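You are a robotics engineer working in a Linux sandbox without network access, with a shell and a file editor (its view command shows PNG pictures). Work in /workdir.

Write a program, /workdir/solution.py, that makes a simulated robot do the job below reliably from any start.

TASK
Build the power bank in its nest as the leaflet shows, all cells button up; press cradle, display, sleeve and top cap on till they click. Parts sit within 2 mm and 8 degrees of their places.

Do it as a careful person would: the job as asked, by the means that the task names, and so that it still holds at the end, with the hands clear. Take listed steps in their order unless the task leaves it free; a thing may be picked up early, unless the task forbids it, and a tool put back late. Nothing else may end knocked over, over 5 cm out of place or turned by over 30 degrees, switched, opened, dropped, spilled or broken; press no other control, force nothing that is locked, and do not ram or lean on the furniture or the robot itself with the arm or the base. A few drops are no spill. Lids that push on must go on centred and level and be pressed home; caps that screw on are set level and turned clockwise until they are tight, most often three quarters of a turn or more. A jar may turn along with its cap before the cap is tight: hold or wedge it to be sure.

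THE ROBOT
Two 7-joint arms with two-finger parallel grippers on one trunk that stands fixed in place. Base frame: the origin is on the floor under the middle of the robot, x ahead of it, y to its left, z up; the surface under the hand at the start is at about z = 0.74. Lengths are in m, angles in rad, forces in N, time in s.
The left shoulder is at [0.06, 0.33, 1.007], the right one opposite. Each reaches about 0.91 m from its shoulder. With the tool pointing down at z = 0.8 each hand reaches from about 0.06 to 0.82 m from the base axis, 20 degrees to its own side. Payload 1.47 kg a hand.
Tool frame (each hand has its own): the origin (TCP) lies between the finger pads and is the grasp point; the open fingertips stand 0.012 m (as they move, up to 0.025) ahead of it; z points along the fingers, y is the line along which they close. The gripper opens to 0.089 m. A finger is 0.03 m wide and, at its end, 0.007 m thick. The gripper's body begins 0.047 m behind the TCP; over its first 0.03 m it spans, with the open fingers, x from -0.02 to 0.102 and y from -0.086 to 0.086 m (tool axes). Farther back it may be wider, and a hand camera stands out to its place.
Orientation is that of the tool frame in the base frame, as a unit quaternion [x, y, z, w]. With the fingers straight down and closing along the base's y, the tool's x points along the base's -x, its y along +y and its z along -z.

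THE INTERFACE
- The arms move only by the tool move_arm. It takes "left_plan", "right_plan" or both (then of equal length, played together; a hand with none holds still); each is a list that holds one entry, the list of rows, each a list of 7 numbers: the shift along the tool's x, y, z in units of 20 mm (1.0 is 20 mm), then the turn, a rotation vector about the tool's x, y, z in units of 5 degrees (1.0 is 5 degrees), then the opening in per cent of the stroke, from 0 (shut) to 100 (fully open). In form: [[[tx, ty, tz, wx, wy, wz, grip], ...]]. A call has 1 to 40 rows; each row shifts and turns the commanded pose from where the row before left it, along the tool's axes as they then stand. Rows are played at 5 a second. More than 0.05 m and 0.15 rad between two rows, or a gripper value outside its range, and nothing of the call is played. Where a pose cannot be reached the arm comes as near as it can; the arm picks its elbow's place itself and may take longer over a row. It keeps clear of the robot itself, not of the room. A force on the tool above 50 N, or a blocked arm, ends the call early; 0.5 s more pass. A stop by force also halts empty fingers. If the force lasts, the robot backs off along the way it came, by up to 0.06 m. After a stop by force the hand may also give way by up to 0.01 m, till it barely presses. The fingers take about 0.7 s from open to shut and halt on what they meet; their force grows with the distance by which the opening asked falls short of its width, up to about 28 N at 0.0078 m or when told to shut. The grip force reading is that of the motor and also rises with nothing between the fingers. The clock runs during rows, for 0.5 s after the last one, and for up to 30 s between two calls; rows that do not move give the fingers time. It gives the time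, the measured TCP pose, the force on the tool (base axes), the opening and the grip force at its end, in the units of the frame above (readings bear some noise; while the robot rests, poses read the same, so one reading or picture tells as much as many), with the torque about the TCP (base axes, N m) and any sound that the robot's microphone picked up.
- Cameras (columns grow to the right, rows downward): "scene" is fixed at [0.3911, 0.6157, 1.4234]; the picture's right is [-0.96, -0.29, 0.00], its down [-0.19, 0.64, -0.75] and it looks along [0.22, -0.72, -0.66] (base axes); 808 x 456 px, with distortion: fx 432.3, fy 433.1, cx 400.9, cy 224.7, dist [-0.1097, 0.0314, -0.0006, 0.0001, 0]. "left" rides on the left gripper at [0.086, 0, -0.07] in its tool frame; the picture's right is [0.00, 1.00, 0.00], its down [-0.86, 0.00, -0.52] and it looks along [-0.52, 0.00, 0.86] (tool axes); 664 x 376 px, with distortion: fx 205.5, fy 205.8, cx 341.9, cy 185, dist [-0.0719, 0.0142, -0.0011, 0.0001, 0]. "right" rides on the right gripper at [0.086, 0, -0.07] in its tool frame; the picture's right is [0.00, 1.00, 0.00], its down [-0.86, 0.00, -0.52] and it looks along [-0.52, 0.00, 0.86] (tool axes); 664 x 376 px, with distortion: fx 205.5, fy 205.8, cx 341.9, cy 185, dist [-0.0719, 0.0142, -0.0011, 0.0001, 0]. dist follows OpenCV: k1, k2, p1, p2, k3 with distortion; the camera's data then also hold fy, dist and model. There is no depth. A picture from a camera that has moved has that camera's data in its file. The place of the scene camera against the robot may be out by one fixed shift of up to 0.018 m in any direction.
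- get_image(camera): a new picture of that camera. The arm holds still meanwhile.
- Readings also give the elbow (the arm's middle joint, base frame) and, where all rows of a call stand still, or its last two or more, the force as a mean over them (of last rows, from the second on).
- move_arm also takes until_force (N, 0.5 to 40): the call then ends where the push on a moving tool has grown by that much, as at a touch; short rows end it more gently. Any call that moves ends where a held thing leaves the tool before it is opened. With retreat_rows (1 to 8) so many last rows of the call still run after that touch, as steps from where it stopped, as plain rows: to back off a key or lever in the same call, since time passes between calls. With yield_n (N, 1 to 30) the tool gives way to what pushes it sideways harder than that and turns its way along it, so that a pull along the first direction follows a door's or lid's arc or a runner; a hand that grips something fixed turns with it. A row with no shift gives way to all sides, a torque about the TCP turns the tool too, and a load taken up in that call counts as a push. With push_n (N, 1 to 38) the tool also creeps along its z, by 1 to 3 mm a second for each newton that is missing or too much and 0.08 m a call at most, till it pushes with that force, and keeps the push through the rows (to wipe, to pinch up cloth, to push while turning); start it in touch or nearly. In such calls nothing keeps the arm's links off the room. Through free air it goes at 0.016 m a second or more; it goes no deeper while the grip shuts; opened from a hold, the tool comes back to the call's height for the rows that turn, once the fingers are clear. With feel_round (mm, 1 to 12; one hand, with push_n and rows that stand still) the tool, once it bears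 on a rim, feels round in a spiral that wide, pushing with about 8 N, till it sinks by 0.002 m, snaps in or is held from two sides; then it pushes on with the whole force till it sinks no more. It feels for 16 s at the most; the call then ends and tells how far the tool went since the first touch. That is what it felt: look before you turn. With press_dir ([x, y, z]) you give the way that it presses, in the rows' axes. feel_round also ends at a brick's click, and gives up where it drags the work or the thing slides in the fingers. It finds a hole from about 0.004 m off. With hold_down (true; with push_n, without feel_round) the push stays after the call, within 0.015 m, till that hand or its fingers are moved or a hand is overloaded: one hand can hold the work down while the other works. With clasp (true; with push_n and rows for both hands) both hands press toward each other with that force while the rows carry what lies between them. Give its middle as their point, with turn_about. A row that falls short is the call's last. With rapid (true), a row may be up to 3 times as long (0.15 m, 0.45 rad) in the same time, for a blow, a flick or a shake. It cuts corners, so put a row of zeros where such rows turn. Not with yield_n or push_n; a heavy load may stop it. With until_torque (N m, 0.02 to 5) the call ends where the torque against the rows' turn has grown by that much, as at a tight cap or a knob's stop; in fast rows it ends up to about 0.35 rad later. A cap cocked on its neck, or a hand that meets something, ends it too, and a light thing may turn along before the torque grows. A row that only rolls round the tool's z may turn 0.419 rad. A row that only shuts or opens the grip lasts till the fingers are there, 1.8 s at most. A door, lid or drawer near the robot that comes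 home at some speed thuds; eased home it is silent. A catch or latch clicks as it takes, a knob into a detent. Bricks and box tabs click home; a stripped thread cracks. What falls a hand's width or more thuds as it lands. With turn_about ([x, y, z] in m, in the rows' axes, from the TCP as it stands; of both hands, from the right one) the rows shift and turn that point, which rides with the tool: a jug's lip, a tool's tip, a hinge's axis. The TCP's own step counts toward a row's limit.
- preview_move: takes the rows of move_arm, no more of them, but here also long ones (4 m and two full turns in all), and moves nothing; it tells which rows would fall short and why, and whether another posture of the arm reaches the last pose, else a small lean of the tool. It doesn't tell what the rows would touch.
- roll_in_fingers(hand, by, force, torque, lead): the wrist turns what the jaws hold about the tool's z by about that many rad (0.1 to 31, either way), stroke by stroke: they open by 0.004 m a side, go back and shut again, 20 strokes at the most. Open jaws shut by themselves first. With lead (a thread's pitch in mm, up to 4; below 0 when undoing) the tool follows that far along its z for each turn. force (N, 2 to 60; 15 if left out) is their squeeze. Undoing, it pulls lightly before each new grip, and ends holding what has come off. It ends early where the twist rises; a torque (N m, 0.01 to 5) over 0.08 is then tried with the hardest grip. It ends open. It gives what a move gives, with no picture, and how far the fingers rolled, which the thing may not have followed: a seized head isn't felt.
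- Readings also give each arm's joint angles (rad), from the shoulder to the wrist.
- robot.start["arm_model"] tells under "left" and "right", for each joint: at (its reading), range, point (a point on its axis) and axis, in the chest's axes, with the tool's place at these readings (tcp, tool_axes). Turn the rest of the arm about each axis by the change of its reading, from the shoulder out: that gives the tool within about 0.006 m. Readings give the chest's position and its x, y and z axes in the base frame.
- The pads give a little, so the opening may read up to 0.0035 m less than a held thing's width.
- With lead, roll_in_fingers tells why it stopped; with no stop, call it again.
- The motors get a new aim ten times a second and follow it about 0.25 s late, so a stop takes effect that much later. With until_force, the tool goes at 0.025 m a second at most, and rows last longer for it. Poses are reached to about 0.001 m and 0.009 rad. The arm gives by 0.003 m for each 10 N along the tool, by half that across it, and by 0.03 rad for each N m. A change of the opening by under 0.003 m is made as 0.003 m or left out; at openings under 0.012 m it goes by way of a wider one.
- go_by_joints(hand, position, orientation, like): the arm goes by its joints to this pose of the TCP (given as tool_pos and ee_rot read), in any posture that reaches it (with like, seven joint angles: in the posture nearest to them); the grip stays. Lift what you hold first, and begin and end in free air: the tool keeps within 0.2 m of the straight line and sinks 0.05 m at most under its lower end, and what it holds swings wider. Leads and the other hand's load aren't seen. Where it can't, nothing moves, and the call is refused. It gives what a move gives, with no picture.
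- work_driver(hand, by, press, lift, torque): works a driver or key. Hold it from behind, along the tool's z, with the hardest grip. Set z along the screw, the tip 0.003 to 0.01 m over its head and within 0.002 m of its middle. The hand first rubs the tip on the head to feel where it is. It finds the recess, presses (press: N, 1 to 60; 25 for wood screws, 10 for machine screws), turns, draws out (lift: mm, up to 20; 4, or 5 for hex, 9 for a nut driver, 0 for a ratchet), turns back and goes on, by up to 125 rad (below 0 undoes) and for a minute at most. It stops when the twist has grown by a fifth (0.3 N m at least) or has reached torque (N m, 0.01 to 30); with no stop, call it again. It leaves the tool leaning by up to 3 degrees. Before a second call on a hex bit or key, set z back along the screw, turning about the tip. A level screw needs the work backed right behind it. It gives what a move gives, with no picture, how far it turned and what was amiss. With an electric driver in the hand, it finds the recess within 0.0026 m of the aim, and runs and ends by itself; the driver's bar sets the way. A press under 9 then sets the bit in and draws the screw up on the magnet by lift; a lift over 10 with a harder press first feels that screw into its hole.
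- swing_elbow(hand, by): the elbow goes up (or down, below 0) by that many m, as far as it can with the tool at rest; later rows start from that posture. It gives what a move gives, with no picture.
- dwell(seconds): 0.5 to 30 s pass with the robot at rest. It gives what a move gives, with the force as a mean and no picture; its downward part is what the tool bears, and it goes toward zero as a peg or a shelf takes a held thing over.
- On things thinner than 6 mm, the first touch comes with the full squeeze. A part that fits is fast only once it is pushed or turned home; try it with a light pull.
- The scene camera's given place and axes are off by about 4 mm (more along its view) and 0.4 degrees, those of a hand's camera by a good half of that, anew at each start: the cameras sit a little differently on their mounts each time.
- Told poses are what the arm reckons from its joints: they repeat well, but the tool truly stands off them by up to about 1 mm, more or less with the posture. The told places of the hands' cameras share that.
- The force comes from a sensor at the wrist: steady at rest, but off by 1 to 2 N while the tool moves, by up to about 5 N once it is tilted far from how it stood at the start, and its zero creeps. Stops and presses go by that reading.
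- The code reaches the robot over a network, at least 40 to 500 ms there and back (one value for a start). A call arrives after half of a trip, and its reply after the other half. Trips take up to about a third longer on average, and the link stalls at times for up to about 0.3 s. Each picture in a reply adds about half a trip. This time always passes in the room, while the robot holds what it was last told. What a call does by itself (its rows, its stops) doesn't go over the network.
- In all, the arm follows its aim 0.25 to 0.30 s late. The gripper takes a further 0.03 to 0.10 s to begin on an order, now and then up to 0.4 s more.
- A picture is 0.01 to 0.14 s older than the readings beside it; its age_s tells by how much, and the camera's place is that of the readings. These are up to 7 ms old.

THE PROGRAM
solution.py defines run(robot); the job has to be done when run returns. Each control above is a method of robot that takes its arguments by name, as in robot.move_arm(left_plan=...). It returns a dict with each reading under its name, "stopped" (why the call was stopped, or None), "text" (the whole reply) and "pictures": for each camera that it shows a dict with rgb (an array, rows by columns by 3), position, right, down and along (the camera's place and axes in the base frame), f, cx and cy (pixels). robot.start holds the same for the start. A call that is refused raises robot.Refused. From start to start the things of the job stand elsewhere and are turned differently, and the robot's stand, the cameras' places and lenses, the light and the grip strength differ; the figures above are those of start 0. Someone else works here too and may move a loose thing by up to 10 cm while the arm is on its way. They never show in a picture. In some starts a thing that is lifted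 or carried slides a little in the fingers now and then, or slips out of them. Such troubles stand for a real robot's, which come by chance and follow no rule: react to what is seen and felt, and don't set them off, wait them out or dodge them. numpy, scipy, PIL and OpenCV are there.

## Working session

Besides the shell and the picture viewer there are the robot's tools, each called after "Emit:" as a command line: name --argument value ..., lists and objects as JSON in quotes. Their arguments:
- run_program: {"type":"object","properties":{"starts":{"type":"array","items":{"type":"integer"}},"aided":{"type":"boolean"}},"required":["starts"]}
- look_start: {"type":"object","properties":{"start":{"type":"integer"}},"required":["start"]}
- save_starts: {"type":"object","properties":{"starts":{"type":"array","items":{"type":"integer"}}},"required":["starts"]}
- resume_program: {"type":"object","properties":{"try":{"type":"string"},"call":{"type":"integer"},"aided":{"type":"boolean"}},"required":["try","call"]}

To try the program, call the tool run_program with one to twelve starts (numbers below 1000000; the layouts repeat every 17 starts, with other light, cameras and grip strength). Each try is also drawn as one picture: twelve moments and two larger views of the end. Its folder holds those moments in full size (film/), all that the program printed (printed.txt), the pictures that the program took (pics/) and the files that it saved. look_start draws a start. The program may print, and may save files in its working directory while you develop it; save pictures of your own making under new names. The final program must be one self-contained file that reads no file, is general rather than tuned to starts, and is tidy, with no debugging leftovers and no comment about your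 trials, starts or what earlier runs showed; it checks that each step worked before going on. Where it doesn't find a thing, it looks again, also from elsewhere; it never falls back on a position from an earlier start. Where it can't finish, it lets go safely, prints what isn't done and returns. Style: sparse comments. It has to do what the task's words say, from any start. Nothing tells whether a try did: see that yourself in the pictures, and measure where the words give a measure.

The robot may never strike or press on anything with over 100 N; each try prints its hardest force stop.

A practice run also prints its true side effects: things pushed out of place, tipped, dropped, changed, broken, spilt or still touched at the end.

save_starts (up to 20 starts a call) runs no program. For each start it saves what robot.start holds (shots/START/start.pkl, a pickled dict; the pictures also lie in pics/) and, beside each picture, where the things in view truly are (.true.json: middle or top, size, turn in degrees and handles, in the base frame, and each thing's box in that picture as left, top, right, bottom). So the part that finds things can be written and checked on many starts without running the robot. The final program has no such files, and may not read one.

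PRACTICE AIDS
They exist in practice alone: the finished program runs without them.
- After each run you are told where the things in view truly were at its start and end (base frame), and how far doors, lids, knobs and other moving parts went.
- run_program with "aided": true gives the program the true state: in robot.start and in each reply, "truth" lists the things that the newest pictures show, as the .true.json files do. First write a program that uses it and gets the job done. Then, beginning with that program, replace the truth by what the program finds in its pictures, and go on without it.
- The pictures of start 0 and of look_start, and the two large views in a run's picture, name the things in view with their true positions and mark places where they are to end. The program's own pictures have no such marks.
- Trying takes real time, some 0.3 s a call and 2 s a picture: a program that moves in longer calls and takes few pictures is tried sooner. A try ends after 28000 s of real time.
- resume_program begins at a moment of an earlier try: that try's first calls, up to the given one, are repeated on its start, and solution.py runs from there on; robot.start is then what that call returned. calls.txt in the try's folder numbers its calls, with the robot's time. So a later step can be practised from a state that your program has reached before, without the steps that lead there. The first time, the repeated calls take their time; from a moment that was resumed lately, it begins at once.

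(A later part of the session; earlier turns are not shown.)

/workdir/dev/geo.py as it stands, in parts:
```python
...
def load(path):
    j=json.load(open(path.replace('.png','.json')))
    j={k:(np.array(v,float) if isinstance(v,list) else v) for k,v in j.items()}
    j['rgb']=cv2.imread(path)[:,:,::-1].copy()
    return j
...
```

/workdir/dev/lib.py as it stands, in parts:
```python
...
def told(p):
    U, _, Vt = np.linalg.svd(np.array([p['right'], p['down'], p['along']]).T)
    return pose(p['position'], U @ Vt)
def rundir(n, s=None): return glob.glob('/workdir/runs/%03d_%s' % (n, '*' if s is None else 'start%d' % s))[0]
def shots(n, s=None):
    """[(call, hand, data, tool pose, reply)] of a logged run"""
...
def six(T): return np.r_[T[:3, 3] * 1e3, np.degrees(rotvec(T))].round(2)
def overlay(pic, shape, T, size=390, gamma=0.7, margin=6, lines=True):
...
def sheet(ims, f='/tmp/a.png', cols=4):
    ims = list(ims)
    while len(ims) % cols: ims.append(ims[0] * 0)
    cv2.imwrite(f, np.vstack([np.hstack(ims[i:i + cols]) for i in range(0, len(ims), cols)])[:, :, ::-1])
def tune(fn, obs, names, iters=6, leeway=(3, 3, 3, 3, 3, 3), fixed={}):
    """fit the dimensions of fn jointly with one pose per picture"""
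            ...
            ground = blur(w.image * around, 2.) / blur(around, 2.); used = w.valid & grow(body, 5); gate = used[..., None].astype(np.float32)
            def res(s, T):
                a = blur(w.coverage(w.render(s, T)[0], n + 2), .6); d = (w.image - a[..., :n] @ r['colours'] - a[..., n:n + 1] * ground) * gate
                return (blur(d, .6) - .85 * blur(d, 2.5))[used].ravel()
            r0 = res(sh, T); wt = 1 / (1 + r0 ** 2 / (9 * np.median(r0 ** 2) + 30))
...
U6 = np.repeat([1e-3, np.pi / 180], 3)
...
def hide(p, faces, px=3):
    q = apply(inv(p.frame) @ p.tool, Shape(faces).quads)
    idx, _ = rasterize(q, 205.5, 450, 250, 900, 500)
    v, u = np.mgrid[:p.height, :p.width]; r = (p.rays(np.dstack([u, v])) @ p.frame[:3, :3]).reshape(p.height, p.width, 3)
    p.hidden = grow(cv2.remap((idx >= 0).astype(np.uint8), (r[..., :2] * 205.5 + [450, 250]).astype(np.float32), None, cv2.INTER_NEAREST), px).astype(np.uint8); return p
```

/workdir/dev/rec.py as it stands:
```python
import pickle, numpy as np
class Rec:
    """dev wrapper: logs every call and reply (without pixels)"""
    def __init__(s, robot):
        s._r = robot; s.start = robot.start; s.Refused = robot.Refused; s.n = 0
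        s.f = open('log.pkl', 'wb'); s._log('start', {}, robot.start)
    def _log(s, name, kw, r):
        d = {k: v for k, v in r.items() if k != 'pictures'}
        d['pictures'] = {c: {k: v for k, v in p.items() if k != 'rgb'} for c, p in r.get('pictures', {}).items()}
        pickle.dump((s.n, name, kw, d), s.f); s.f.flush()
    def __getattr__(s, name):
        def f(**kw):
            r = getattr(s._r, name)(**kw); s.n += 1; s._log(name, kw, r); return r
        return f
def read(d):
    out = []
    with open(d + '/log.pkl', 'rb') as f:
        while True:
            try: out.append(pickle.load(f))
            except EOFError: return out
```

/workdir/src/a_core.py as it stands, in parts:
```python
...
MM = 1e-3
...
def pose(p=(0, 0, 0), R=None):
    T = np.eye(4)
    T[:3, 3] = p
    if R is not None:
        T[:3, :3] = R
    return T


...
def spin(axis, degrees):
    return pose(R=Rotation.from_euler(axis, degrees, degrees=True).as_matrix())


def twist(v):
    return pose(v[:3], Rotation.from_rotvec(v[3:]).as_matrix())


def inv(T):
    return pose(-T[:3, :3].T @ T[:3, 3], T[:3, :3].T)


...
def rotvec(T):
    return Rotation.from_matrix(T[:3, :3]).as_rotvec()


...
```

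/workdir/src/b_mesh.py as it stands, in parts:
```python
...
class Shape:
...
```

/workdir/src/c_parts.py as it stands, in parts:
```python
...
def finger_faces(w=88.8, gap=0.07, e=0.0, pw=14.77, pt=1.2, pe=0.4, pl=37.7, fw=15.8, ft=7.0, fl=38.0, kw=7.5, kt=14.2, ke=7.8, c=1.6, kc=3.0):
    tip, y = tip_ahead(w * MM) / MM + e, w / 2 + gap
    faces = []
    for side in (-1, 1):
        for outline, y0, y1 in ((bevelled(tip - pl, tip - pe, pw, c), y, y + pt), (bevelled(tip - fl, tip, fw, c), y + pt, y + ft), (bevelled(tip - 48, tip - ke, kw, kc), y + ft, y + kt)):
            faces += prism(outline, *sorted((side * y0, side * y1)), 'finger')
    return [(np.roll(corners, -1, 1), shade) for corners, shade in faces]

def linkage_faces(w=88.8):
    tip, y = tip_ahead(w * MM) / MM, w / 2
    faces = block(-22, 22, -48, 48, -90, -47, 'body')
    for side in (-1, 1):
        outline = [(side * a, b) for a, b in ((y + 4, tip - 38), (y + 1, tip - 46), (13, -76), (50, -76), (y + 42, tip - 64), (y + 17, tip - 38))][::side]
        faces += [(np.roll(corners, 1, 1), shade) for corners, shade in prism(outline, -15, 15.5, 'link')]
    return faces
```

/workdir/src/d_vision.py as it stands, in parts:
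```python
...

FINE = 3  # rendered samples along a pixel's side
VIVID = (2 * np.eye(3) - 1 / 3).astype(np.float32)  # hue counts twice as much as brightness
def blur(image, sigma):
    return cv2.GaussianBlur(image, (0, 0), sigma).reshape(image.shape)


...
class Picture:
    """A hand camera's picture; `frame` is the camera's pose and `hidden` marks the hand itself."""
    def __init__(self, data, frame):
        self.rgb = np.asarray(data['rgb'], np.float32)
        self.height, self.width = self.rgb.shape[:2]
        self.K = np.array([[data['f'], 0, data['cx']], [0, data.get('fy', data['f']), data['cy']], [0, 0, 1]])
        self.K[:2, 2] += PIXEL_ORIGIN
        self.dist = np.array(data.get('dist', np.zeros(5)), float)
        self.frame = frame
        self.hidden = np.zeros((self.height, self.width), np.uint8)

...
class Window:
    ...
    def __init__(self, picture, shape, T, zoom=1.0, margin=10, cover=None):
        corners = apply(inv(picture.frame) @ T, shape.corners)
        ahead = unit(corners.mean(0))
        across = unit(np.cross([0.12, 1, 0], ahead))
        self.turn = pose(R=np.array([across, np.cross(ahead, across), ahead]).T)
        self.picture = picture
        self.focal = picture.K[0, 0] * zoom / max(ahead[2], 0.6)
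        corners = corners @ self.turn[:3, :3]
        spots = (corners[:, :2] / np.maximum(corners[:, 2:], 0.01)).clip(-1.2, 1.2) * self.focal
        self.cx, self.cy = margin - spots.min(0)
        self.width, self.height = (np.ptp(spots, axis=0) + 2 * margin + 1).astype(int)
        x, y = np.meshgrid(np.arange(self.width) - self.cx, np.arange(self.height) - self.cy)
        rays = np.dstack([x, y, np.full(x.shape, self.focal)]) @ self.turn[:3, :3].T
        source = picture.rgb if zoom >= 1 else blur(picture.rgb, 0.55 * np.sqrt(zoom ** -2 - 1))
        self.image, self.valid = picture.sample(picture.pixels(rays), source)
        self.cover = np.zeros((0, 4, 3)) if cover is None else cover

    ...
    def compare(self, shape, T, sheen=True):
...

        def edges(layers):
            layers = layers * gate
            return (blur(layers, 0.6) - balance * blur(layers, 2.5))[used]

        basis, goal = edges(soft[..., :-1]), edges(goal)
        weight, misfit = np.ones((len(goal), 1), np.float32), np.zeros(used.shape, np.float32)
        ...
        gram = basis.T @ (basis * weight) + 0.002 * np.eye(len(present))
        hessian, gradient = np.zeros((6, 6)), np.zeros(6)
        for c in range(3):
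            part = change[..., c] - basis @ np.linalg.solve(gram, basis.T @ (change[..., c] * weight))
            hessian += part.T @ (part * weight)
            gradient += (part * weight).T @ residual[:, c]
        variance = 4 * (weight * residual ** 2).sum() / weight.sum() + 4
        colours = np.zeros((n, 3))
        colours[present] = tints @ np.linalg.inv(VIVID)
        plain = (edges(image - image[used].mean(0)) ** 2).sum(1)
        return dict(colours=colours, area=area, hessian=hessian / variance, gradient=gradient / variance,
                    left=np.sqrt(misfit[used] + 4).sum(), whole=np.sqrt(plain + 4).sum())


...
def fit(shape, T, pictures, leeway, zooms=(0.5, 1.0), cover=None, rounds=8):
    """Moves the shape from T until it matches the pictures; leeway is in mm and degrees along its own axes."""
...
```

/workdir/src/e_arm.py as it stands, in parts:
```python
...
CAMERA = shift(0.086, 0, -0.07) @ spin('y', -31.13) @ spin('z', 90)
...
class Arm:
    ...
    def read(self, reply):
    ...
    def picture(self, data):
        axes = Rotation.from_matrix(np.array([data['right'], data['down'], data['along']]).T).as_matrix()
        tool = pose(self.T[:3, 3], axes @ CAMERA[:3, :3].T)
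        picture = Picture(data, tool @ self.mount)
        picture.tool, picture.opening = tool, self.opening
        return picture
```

```bash
cd /workdir && sed -i 's/- 0.031$/- 0.030/' src/a_core.py && grep -n "0.030" src/a_core.py && cat > dev/cal2.py <<'E'
import sys; sys.path.insert(0,'/workdir/dev')
from lib import *
def rawpic(s, mount=CAMERA):
    C=told(s[2]); tool=pose(s[3][:3,3], C[:3,:3]@CAMERA[:3,:3].T)
    p=Picture(s[2], tool@mount); p.tool=tool; p.opening=s[4][s[1]+'_opening']; return p
for st,hand in ((8,'right'),(7,'right'),(6,'left'),(2,'left'),(5,'right')):
    S=shots(6,st)
    for g in (1.0,1.5,2.2):
        out=[]
        for s in [s for s in S if s[1]==hand][3:]:
            p=rawpic(s); p.rgb=(160*(p.rgb/160)**g).astype(np.float32)
            hide(p,linkage_faces(p.opening/MM))
            m=fit(Shape(finger_faces(p.opening/MM)),p.tool,[p],(4,4,4,.02,.02,.02))
            out.append('%.0f %s %.2f'%(p.opening/MM,six(inv(p.tool)@m.T)[[0,2]],m.score))
        print(st,hand,g,' | '.join(out))
E
python3 dev/cal2.py
```

```text
78:    return np.sqrt(0.055 ** 2 - (0.0355 - (STROKE - opening) / 2) ** 2) - 0.030
8 right 1.0 89 [0.63 2.94] 0.53 | 60 [0.28 3.42] 0.49 | 40 [-0.2   4.01] 0.61 | 60 [0.14 3.67] 0.51 | 89 [0.7 3. ] 0.44
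8 right 1.5 89 [0.72 3.11] 0.60 | 60 [0.42 3.52] 0.52 | 40 [0.12 3.84] 0.66 | 60 [0.35 3.62] 0.54 | 89 [0.75 3.21] 0.47
8 right 2.2 89 [0.82 3.3 ] 0.64 | 60 [0.57 3.64] 0.51 | 40 [0.41 3.72] 0.67 | 60 [0.55 3.67] 0.54 | 89 [0.83 3.3 ] 0.46
7 right 1.0 89 [ 0.6  -0.48] 0.70 | 60 [0.29 0.01] 0.56 | 40 [0.01 0.57] 0.62 | 60 [0.2  0.22] 0.60 | 89 [ 0.65 -0.37] 0.52
7 right 1.5 89 [ 0.67 -0.37] 0.75 | 60 [0.38 0.08] 0.57 | 40 [0.22 0.5 ] 0.64 | 60 [0.3  0.27] 0.61 | 89 [ 0.69 -0.29] 0.52
7 right 2.2 89 [ 0.76 -0.21] 0.77 | 60 [0.45 0.18] 0.55 | 40 [0.4  0.44] 0.63 | 60 [0.43 0.32] 0.59 | 89 [ 0.76 -0.21] 0.46
6 left 1.0 89 [-2.42  2.1 ] 0.65 | 60 [-2.71  2.59] 0.65 | 40 [-2.69  2.48] 0.54 | 60 [-2.73  2.45] 0.51 | 89 [-2.44  2.18] 0.60
6 left 1.5 89 [-2.38  2.16] 0.70 | 60 [-2.63  2.58] 0.69 | 40 [-2.67  2.56] 0.57 | 60 [-2.67  2.47] 0.53 | 89 [-2.4   2.25] 0.64
6 left 2.2 89 [-2.33  2.24] 0.72 | 60 [-2.57  2.61] 0.69 | 40 [-2.52  2.49] 0.56 | 60 [-2.59  2.52] 0.51 | 89 [-2.37  2.35] 0.63
2 left 1.0 89 [ 1.16 -4.71] 0.71 | 60 [ 0.92 -4.25] 0.67 | 40 [ 0.98 -4.41] 0.60 | 60 [ 0.9  -4.39] 0.56 | 89 [ 1.21 -4.68] 0.64
2 left 1.5 89 [ 1.18 -4.66] 0.73 | 60 [ 0.96 -4.25] 0.69 | 40 [ 0.99 -4.37] 0.61 | 60 [ 0.96 -4.34] 0.56 | 89 [ 1.22 -4.67] 0.64
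2 left 2.2 89 [ 1.22 -4.65] 0.72 | 60 [ 0.99 -4.22] 0.67 | 40 [ 1.   -4.36] 0.58 | 60 [ 1.05 -4.29] 0.51 | 89 [ 1.23 -4.56] 0.61
5 right 1.0 89 [-0.04  0.62] 0.68 | 60 [-0.4  1.4] 0.52 | 40 [-0.5   1.33] 0.65 | 60 [-0.54  1.53] 0.56 | 89 [-0.02  0.84] 0.50
5 right 1.5 89 [0.05 0.76] 0.73 | 60 [-0.3  1.4] 0.53 | 40 [-0.31  1.35] 0.68 | 60 [-0.4   1.52] 0.58 | 89 [-0.01  0.92] 0.50
5 right 2.2 89 [0.14 0.93] 0.76 | 60 [-0.21  1.37] 0.50 | 40 [-0.1   1.27] 0.68 | 60 [-0.26  1.51] 0.56 | 89 [0.04 0.97] 0.46
```

```bash
cd /workdir && python3 - <<'E'
s=open('src/d_vision.py').read()
s=s.replace("""        self.height, self.width = self.rgb.shape[:2]
""","""        self.light = 255 * (self.rgb / 255) ** GAMMA
        self.height, self.width = self.rgb.shape[:2]
""")
s=s.replace("FINE = 3 ","GAMMA = 2.2\nFINE = 3 ")
s=s.replace("source = picture.rgb if zoom >= 1 else blur(picture.rgb,","source = picture.light if zoom >= 1 else blur(picture.light,")
s=s.replace("""
        def edges(layers):
            layers = layers * gate
            return (blur(layers, 0.6) - balance * blur(layers, 2.5))[used]
""","""        gain = ((blur(self.image.mean(2), 1.5)[used, None].clip(0) + 1.5) / 255) ** (1 / GAMMA - 1) / GAMMA

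        def edges(layers):
            layers = layers * gate
            return (blur(layers, 0.6) - balance * blur(layers, 2.5))[used] * gain
""")
s=s.replace("colours[present] = tints @ np.linalg.inv(VIVID)","colours[present] = 255 * ((tints @ np.linalg.inv(VIVID)).clip(0) / 255) ** (1 / GAMMA)")
open('src/d_vision.py','w').write(s)
E
python3 dev/cal1.py 0 1 2 3 5 6 7 8 | grep -v rms
```

```text
0 left both [ 3.1  -0.65 -2.99  0.3   0.29  0.14 -0.39 -0.22 -1.52  0.03  0.12  0.04] chi 310.0 sc [0.61 0.81]
     fing [ 3.12 -0.68 -2.97  0.23 -0.    0.11]  nest [ 2.8  -0.   -2.32  0.46  0.39  0.01 -0.39 -0.22 -2.18  0.04  0.12  0.18]
0 right both [ 1.3  -0.02 -2.2   0.39  0.07  0.14 -0.29  0.   -1.12 -0.    0.05 -0.09] chi 335.0 sc [0.58 0.79]
     fing [ 1.31 -0.07 -2.19  0.3  -0.24  0.07]  nest [ 1.1   0.91 -1.72  0.62  0.14  0.02 -0.29  0.   -1.59 -0.    0.05  0.04]
1 left both [ 0.17  1.65 -3.78  0.1  -0.   -0.05 -0.55  0.28 -2.01  0.08  0.11  0.03] chi 218.0 sc [0.57 0.81]
     fing [ 0.18  1.63 -3.77  0.05 -0.29 -0.07]  nest [-0.01  2.01 -2.84  0.21  0.08  0.   -0.54  0.28 -2.93  0.08  0.11 -0.02]
1 right both [-1.06 -0.23  1.82 -0.02  0.11  0.04  0.06  0.03 -1.06 -0.01 -0.05  0.07] chi 249.0 sc [0.55 0.81]
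     fing [-1.04 -0.26  1.81 -0.12 -0.15 -0.02]  nest [-1.51  0.31  0.42  0.13  0.21  0.01  0.06  0.03  0.35 -0.01 -0.04  0.1 ]
2 left both [-1.1   0.17  4.42  0.05  0.39  0.12 -0.41 -0.27 -1.4  -0.09  0.04 -0.03] chi 267.0 sc [0.64 0.8 ]
     fing [-1.13  0.17  4.42  0.02 -0.08  0.11]  nest [-1.37  0.4   1.67  0.11  0.5   0.   -0.42 -0.27  1.37 -0.08  0.04  0.09]
2 right both [-0.93  1.79  0.77  0.04  0.1   0.22 -0.03  0.08 -1.13  0.07 -0.07 -0.18] chi 356.0 sc [0.57 0.81]
     fing [-0.92  1.76  0.76 -0.08 -0.3   0.15]  nest [-1.24  2.57 -0.1   0.25  0.2   0.02 -0.03  0.08 -0.24  0.07 -0.07  0.03]
3 left both [ 1.93 -2.27 -2.08  0.17  0.11  0.04 -0.25 -0.03 -1.35 -0.06 -0.09 -0.06] chi 366.0 sc [0.55 0.82]
     fing [ 1.96 -2.29 -2.07  0.14 -0.02  0.01]  nest [ 1.43 -1.8  -1.24  0.27  0.2  -0.02 -0.25 -0.03 -2.18 -0.06 -0.09 -0.  ]
3 right both [-0.55  1.76  1.14  0.12  0.42  0.    0.16 -0.16 -1.87  0.02 -0.07 -0.18] chi 342.0 sc [0.54 0.81]
     fing [-0.53  1.73  1.14  0.03  0.   -0.05]  nest [-1.21  2.19 -0.09  0.26  0.58  0.    0.16 -0.16 -0.61  0.02 -0.08 -0.17]
5 left both [ 0.33  0.61 -1.6   0.19  0.19 -0.2  -0.25 -0.32 -1.58 -0.12 -0.03 -0.03] chi 273.0 sc [0.57 0.79]
     fing [ 0.35  0.59 -1.59  0.09 -0.22 -0.24]  nest [-0.12  1.09 -1.21  0.39  0.33 -0.01 -0.25 -0.32 -1.94 -0.1  -0.04 -0.21]
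5 right both [ 0.05  1.33 -1.13  0.03  0.3   0.19 -0.21  0.1  -0.82 -0.02  0.04 -0.11] chi 255.0 sc [0.56 0.83]
     fing [ 0.07  1.3  -1.13 -0.07  0.05  0.15]  nest [-0.4   1.89 -0.88  0.18  0.39  0.02 -0.21  0.1  -1.05 -0.01  0.05  0.07]
6 left both [ 2.46 -0.59 -2.42  0.13  0.13  0.31 -0.57  0.57 -0.22  0.05  0.07  0.02] chi 205.0 sc [0.61 0.78]
     fing [ 2.46 -0.61 -2.39  0.11 -0.22  0.28]  nest [ 2.46 -0.04 -1.28  0.24  0.18  0.01 -0.57  0.57 -1.36  0.05  0.07  0.32]
6 right both [-2.91  0.48  1.89 -0.04  0.31  0.27 -0.13 -0.48 -1.85 -0.01 -0.01  0.02] chi 340.0 sc [0.66 0.82]
     fing [-2.88  0.46  1.88 -0.18  0.08  0.22]  nest [-3.54  1.23  0.1   0.15  0.43  0.02 -0.13 -0.48 -0.02 -0.   -0.01  0.28]
7 left both [ 0.95  1.39 -0.72 -0.17  0.13  0.22 -1.72  0.1  -1.65 -0.1   0.02  0.07] chi 293.0 sc [0.61 0.8 ]
     fing [ 0.96  1.38 -0.72 -0.24 -0.22  0.2 ]  nest [ 0.58  1.86 -1.05 -0.04  0.25  0.03 -1.72  0.09 -1.3  -0.09  0.01  0.27]
7 right both [-0.59  0.51 -0.03  0.05  0.36  0.02 -0.22  0.01 -0.94  0.02  0.07  0.04] chi 367.0 sc [0.6  0.82]
     fing [-0.58  0.48 -0.02 -0.04  0.02 -0.02]  nest [-1.04  1.15 -0.29  0.23  0.48 -0.   -0.22  0.01 -0.65  0.02  0.08  0.08]
8 left both [ 0.77 -0.4  -4.54 -0.08  0.14  0.11 -0.67 -0.08 -1.71 -0.24  0.   -0.  ] chi 291.0 sc [0.57 0.8 ]
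     fing [ 0.77 -0.43 -4.53 -0.17 -0.08  0.07]  nest [ 0.75  0.45 -2.86  0.15  0.19 -0.   -0.67 -0.09 -3.39 -0.24 -0.    0.12]
8 right both [-0.63  1.21 -3.53 -0.14  0.5   0.01 -1.55  0.19  0.04 -0.08  0.08  0.07] chi 314.0 sc [0.54 0.78]
     fing [-0.61  1.16 -3.54 -0.28  0.45 -0.07]  nest [-0.96  2.   -1.59  0.1   0.56  0.02 -1.55  0.19 -1.88 -0.09  0.08  0.07]
```

```bash
cd /workdir && python3 - <<'E'
s=open('dev/lib.py').read()
s=s.replace("""d = (w.image - a[..., :n] @ r['colours'] - a[..., n:n + 1] * ground) * gate
                return (blur(d, .6) - .85 * blur(d, 2.5))[used].ravel()""","""d = (w.image - a[..., :n] @ (255 * (r['colours'] / 255) ** GAMMA) - a[..., n:n + 1] * ground) * gate
                return ((blur(d, .6) - .85 * blur(d, 2.5))[used] * gain).ravel()""")
s=s.replace("            def res(s, T):","            gain = ((blur(w.image.mean(2), 1.5)[used, None].clip(0) + 1.5) / 255) ** (1 / GAMMA - 1) / GAMMA\n            def res(s, T):")
s+='''
def rawpic(s, mount=CAMERA):
    C = told(s[2]); tool = pose(s[3][:3, 3], C[:3, :3] @ CAMERA[:3, :3].T)
    p = Picture(s[2], tool @ mount); p.tool = tool; p.opening = s[4][s[1] + '_opening']; return p
'''
open('dev/lib.py','w').write(s)
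E
cat > dev/cal3.py <<'E'
import sys; sys.path.insert(0,'/workdir/dev')
from lib import *
obs=[];fo=[]
for st in (0,1,2,3,5,6,7):
    S=shots(6,st)
    plate=[t for t in read(rundir(6,st))[0][3]['truth'] if t['name']=='contact plate'][0]['centre']
    N0=pose([plate[0]+.075,plate[1]-.13,.746])@spin('z',-90)
    for hand in ('left','right'):
        ps=[rawpic(s) for s in S if s[1]==hand]
        for p in ps[6:]:
            hide(p,linkage_faces(p.opening/MM)+finger_faces(p.opening/MM)); obs.append((p,N0))
        p=ps[0]; hide(p,linkage_faces(p.opening/MM)); fo.append((p,p.tool))
        p=ps[2]; hide(p,linkage_faces(p.opening/MM)); fo.append((p,p.tool))
if sys.argv[1]=='n':
    sh,o=tune(nest_faces,obs,'L W t bw H cl cw ch ax ay hx hr hh'.split(),iters=5,leeway=(5,5,5,2,2,2))
    sheet([overlay(a[0],sh,a[1],lines=l,size=480) for a in o[:3] for l in (0,1)],cols=2)
else:
    sh,o=tune(finger_faces,fo,'pw pt pe fw ft kw kt ke c kc'.split(),iters=5,leeway=(5,5,5,.2,.2,.2),fixed=dict(gap=0))
E
(python3 dev/cal3.py f > /tmp/f.txt &) ; sleep 3; time python3 dev/cal3.py n; cat /tmp/f.txt
```

```text
nest_faces score [0.84 0.84 0.82 0.83 0.86 0.84 0.83 0.85 0.84 0.82 0.83 0.86 0.85 0.83 0.83 0.85 0.82 0.83 0.84 0.86 0.83 0.82 0.83 0.85 0.83 0.83 0.84 0.85] last step 0.57 
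   L=62.06(0.00), W=42.10(0.00), t=2.82(0.10), bw=23.78(0.00), H=9.44(0.10), cl=50.35(0.01), cw=29.81(0.01), ch=7.80(0.10), ax=30.55(0.01), ay=9.74(0.01), hx=20.44(0.03), hr=1.50(0.02), hh=13.97(0.17)
real	1m10.449s
user	1m8.306s
sys	0m0.925s
```

View /tmp/a.png

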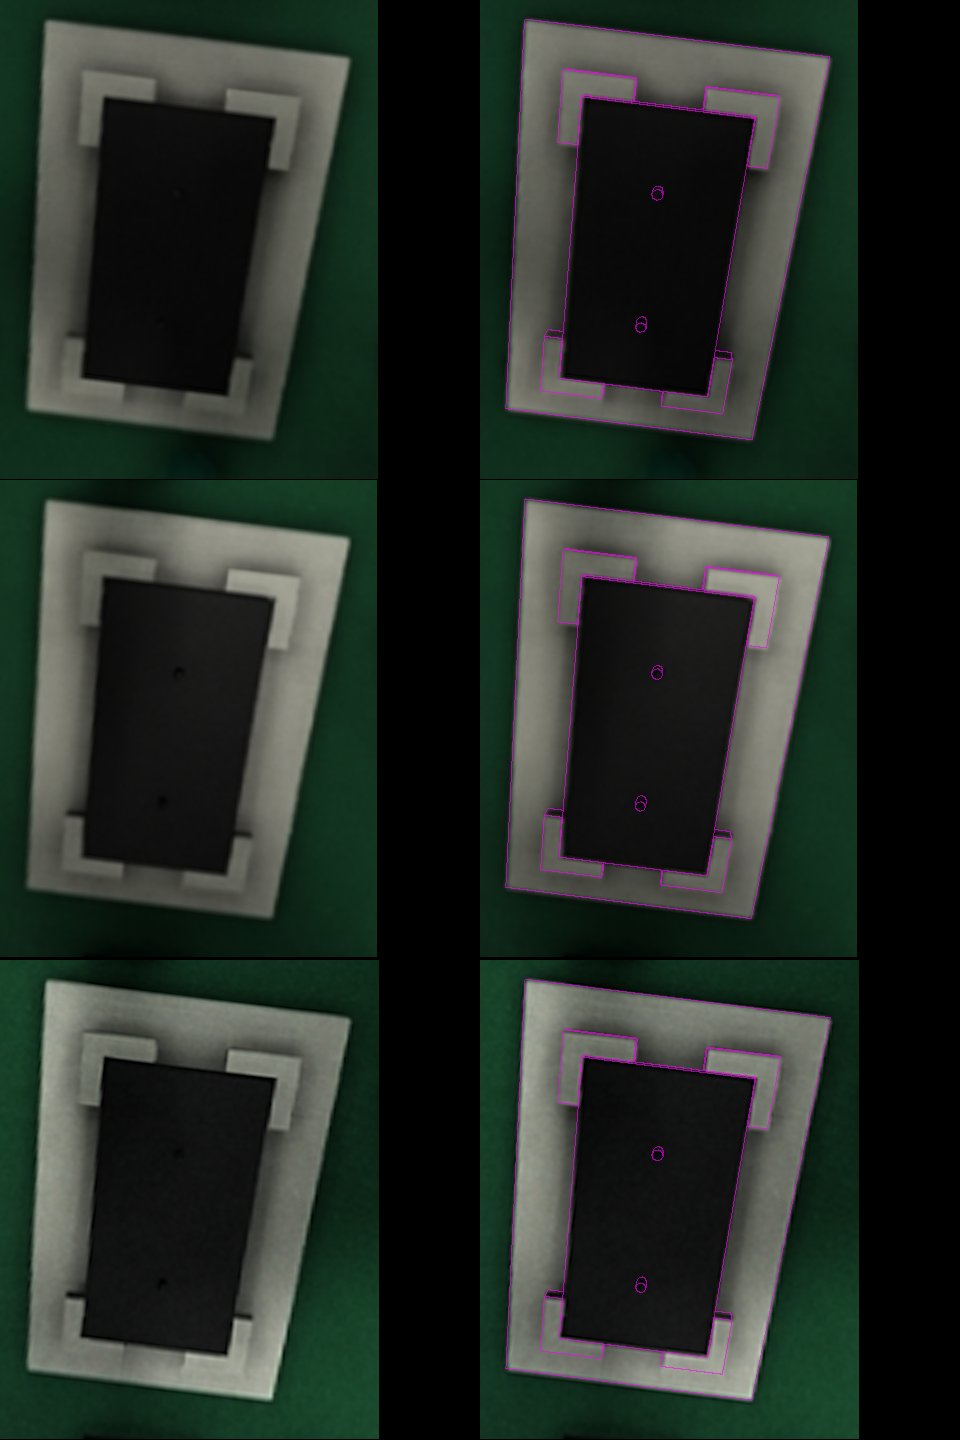

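```bash
cd /workdir && cat /tmp/f.txt; cat > dev/cal3.py <<'E'
import sys; sys.path.insert(0,'/workdir/dev')
from lib import *
from scipy.optimize import least_squares
def log6(T): return np.r_[T[:3,3], rotvec(T)]
obs=[];tag=[]
for st in (0,1,2,3,5,6,7):
    S=shots(6,st)
    plate=[t for t in read(rundir(6,st))[0][3]['truth'] if t['name']=='contact plate'][0]['centre']
    N0=pose([plate[0]+.075,plate[1]-.13,.746])@spin('z',-90)
    for hand in ('left','right'):
        ps=[rawpic(s) for s in S if s[1]==hand]
        for i in (2,4,5,6,7):
            p=ps[i]; hide(p,linkage_faces(p.opening/MM)+finger_faces(p.opening/MM)); p.rgb=None; obs.append((p,N0)); tag.append((st,hand,i))
sh,o=tune(nest_faces,obs,'L W t bw H cl cw ch ax ay'.split(),iters=5,leeway=(5,5,5,2,2,2),fixed=dict(L=62.06, W=42.10, t=2.82, bw=23.78, H=9.44, cl=50.35, cw=29.81, ch=7.80, ax=30.55, ay=9.74, hx=20.44, hr=1.50, hh=13.97))
pickle.dump([(t,a[0].tool,inv(a[0].frame)@a[1],a[2]) for t,a in zip(tag,o)],open('/tmp/nestobs.pkl','wb'))
E
time python3 dev/cal3.py
cat > dev/cal4.py <<'E'
import sys; sys.path.insert(0,'/workdir/dev')
from lib import *
from scipy.optimize import least_squares
def log6(T): return np.r_[T[:3,3], rotvec(T)]
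D=pickle.load(open('/tmp/nestobs.pkl','rb')); X=[];RR=[]
for key in sorted({d[0][:2] for d in D}):
    O=[d for d in D if d[0][:2]==key]
    def res(x,raw=False):
        M=twist(x[:6]*U6)@CAMERA; N=O[0][3]@twist(x[6:12]*U6); r=[]
        for t,tool,C,_ in O:
            C=C.copy(); C[:3,3]*=1+x[12]/100; d=log6(inv(N)@tool@M@C)/U6
            r.append(d if raw else d/([.15,.15,.2,.15,.15,.05] if t[2]>3 else [.6,.6,.6,.3,.3,.2]))
        return np.array(r) if raw else np.concatenate(r+[x/[3,3,3,.3,.3,.3,3,3,.7,.15,.15,1,3]])
    x=least_squares(res,np.zeros(13)).x; X.append(x); print(key,x.round(2),(res(x)**2).sum().round(1)); RR.append(res(x,True))
print(np.mean(X,0).round(2),np.std(X,0).round(2)); print(np.mean(RR[::2],0).round(2)); print(np.mean(RR[1::2],0).round(2))
E
python3 dev/cal4.py
```

```text
nest_faces score [0.86 0.84 0.82 0.84 0.84 0.82 0.83 0.81 0.82 0.83 0.86 0.84 0.85 0.86 0.85 0.76 0.85 0.83 0.83 0.86 0.83 0.82 0.82 0.84 0.82 0.81 0.85 0.83 0.84 0.86 0.82 0.85 0.85 0.86 0.83 0.84 0.84 0.83 0.83 0.85 0.72 0.81 0.81
 0.82 0.83 0.69 0.85 0.84 0.84 0.86 0.84 0.8  0.81 0.83 0.82 0.85 0.84 0.84 0.83 0.85 0.84 0.82 0.82 0.83 0.83 0.73 0.85 0.83 0.84 0.85] last step 0.29 
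   L=61.94(0.00), W=41.98(0.00), t=5.08(0.04), bw=23.76(0.00), H=11.45(0.04), cl=50.26(0.01), cw=29.80(0.01), ch=9.70(0.04), ax=30.50(0.00), ay=9.94(0.01)
(0, 'left') [ 2.65 -0.29 -4.65  0.37  0.24  0.05 -0.4  -0.21 -0.25 -0.15  0.11  0.14 -0.6 ] 34.9
(0, 'right') [ 0.82  0.08 -3.4   0.33  0.03  0.05 -0.29  0.02 -0.18 -0.15  0.08 -0.01 -0.64] 14.9
(1, 'left') [-0.52  1.68 -5.38  0.09  0.02 -0.02 -0.55  0.29 -0.3   0.03  0.03  0.   -0.84] 28.8
(1, 'right') [-1.9  -0.15  0.34 -0.05  0.15  0.01  0.06  0.04  0.01 -0.11 -0.    0.09 -0.64] 21.2
(2, 'left') [-1.69  0.2   2.6   0.06  0.41  0.08 -0.42 -0.25  0.13 -0.23 -0.02  0.01 -0.69] 32.1
(2, 'right') [-1.77  1.84 -0.2  -0.01  0.15  0.06 -0.02  0.1  -0.02 -0.13 -0.   -0.02 -0.88] 22.4
(3, 'left') [ 1.07 -1.87 -3.1   0.22  0.07 -0.05 -0.24 -0.04 -0.21 -0.06 -0.07  0.04 -0.89] 37.0
(3, 'right') [-1.45  1.66 -1.33  0.05  0.5  -0.09  0.17 -0.15 -0.09 -0.04 -0.06 -0.09 -0.49] 27.3
(5, 'left') [-0.56  0.6  -2.77  0.18  0.23 -0.16 -0.26 -0.29 -0.17 -0.28 -0.01 -0.07 -0.92] 30.0
(5, 'right') [-0.77  1.62 -2.18  0.08  0.33 -0.   -0.21  0.11 -0.13 -0.2   0.15  0.08 -0.64] 27.1
(6, 'left') [ 2.16 -0.39 -2.98  0.14  0.1   0.17 -0.58  0.58 -0.16  0.07  0.06  0.15 -0.56] 24.2
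(6, 'right') [-3.97  0.8   0.43  0.03  0.33  0.19 -0.14 -0.48  0.02 -0.09  0.05  0.1  -1.01] 39.2
(7, 'left') [ 0.52  1.46 -3.02 -0.19  0.11  0.02 -1.71  0.1  -0.18 -0.24  0.01  0.28 -0.42] 41.8
(7, 'right') [-1.36  0.6  -0.89  0.07  0.35  0.17 -0.23  0.03 -0.06 -0.22  0.12 -0.11 -0.81] 28.1
[-0.48  0.56 -1.89  0.1   0.22  0.03 -0.34 -0.01 -0.11 -0.13  0.03  0.04 -0.72] [1.71 1.02 2.1  0.14 0.14 0.1  0.43 0.25 0.11 0.1  0.06 0.1  0.17]
[[-0.05  0.13 -0.5   0.61 -0.2   0.14]
 [ 0.13  0.01 -0.08 -0.12  0.17  0.01]
 [-0.16 -0.06  0.14 -0.07 -0.14 -0.  ]
 [ 0.17  0.06  0.06  0.01 -0.16  0.  ]
 [-0.13 -0.02 -0.08 -0.09  0.19 -0.02]]
[[-0.   -0.02 -0.45  0.59  0.24 -0.1 ]
 [-0.11 -0.02  0.13 -0.07 -0.12 -0.03]
 [ 0.07  0.02 -0.06 -0.12  0.14  0.  ]
 [-0.07 -0.02 -0.04 -0.06  0.12  0.01]
 [ 0.11  0.02  0.02 -0.04 -0.14  0.02]]
real	2m8.673s
user	2m5.280s
sys	0m1.048s
```

```bash
cd /workdir && cat /tmp/f.txt; pgrep -af python | head; python3 - <<'E'
import sys; sys.path.insert(0,'/workdir/dev')
from lib import *
L=read(rundir(7,12))
for c,n,kw,r in L[:6]: print(c,n,[k for k in r if not k.startswith(('left','right'))])
for t in L[0][3]['truth'][:3]: print(t)
for c,n,kw,r in L[::-1]:
    if 'truth' in r and any(t['name']=='metal sleeve' for t in r['truth']):
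        print([t for t in r['truth'] if t['name'] in('metal sleeve','top cap')]); break
print({t['name']:t.get('size') for c,n,kw,r in L for t in r.get('truth',[])})
print(L[3][3]['text'])
ims=[]
for st in range(9,17):
    S=shots(7,st); ims+= [cv2.resize(np.ascontiguousarray(S[i][2]['rgb']),None,fx=.6,fy=.6,interpolation=cv2.INTER_AREA) for i in (6,7)]
sheet(ims,cols=4)
E
```

```text
finger_faces score [0.77 0.79 0.77 0.77 0.82 0.76 0.82 0.78 0.8  0.74 0.83 0.76 0.83 0.78 0.82 0.77 0.79 0.7  0.83 0.78 0.78 0.74 0.81 0.79 0.8  0.74 0.82 0.8 ] last step 0.08 
   pw=14.71(0.00), pt=1.51(0.00), pe=0.31(0.00), fw=16.10(0.01), ft=6.90(0.01), kw=7.80(0.01), kt=14.03(0.01), ke=7.79(0.41), c=1.68(0.01), kc=2.99(0.41)
0 start ['stopped', 'text', 't', 'chest position', 'chest axes', 'truth', 'arm_model', 'pictures']
1 go_by_joints ['stopped', 'text', 't', 'chest position', 'chest axes', 'truth', 'pictures']
2 go_by_joints ['stopped', 'text', 't', 'chest position', 'chest axes', 'truth', 'pictures']
3 move_arm ['stopped', 'text', 't', 'chest position', 'chest axes', 'truth', 'pictures']
4 get_image ['stopped', 'text', 'taken', 'truth', 'pictures']
5 go_by_joints ['stopped', 'text', 't', 'chest position', 'chest axes', 'truth', 'pictures']
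{'name': 'contact plate', 'centre': [0.495, 0.145, 0.755], 'size': [0.079, 0.038, 0.003], 'yaw': -90.0, 'tilt': 0, 'foot_top_z': [0.754, 0.757]}
{'name': 'lithium cell', 'centre': [0.556, -0.083, 0.778], 'size': [0.018, 0.018, 0.065], 'yaw': -123.0, 'tilt': 0, 'foot_top_z': [0.746, 0.811]}
{'name': 'lithium cell', 'centre': [0.762, -0.024, 0.77], 'size': [0.018, 0.018, 0.065], 'yaw': -13.0, 'tilt': 40, 'foot_top_z': [0.739, 0.802]}
{'contact plate': [0.079, 0.038, 0.003], 'lithium cell': [0.018, 0.018, 0.065], 'cell spacer': [0.083, 0.042, 0.02], 'contact bar': [0.078, 0.01, 0.008], 'charging board': [0.078, 0.037, 0.011], 'power button cap': [0.009, 0.009, 0.01], 'cell cradle': [0.083, 0.042, 0.028], 'charge display': [0.024, 0.014, 0.01]}
t: 7.5
left_tool_pos: [0.4199, 0.2999, 0.9197]
left_ee_rot: [0.996, -0.002, 0.087, 0.001]
left_contact_force: [-0.1, 0.0, -0.2]
left_mean force: [-0.12, -0.02, -0.15]
left_ft_torque: [0.01, -0.03, 0.0]
left_opening: 0.0888
left_grip_force: 0.1
left_joint angles: [0.103, -0.436, -0.014, 2.656, -0.03, 0.747, 0.106]
left_elbow: [-0.0159, 0.339, 1.2951]
right_tool_pos: [0.33, -0.3301, 1.0001]
right_ee_rot: [0.766, 0.643, 0.001, -0.001]
right_contact_force: [0.2, -0.2, 0.0]
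right_mean force: [0.19, -0.18, 0.03]
right_ft_torque: [0.02, 0.04, 0.01]
right_opening: 0.0888
right_grip_force: 0.0
right_joint angles: [0.023, -0.733, -0.019, 2.562, -0.012, 1.312, -1.384]
right_elbow: [-0.0969, -0.335, 1.2602]
left joints allow a turn about the tool's z of: [4.014, -3.84]
chest position: [-0.0001, -0.0001, 1.007]
chest axes: [[1.0, 0.0, 0.0], [0.0, 1.0, 0.0], [0.0, 0.0, 1.0]]
```

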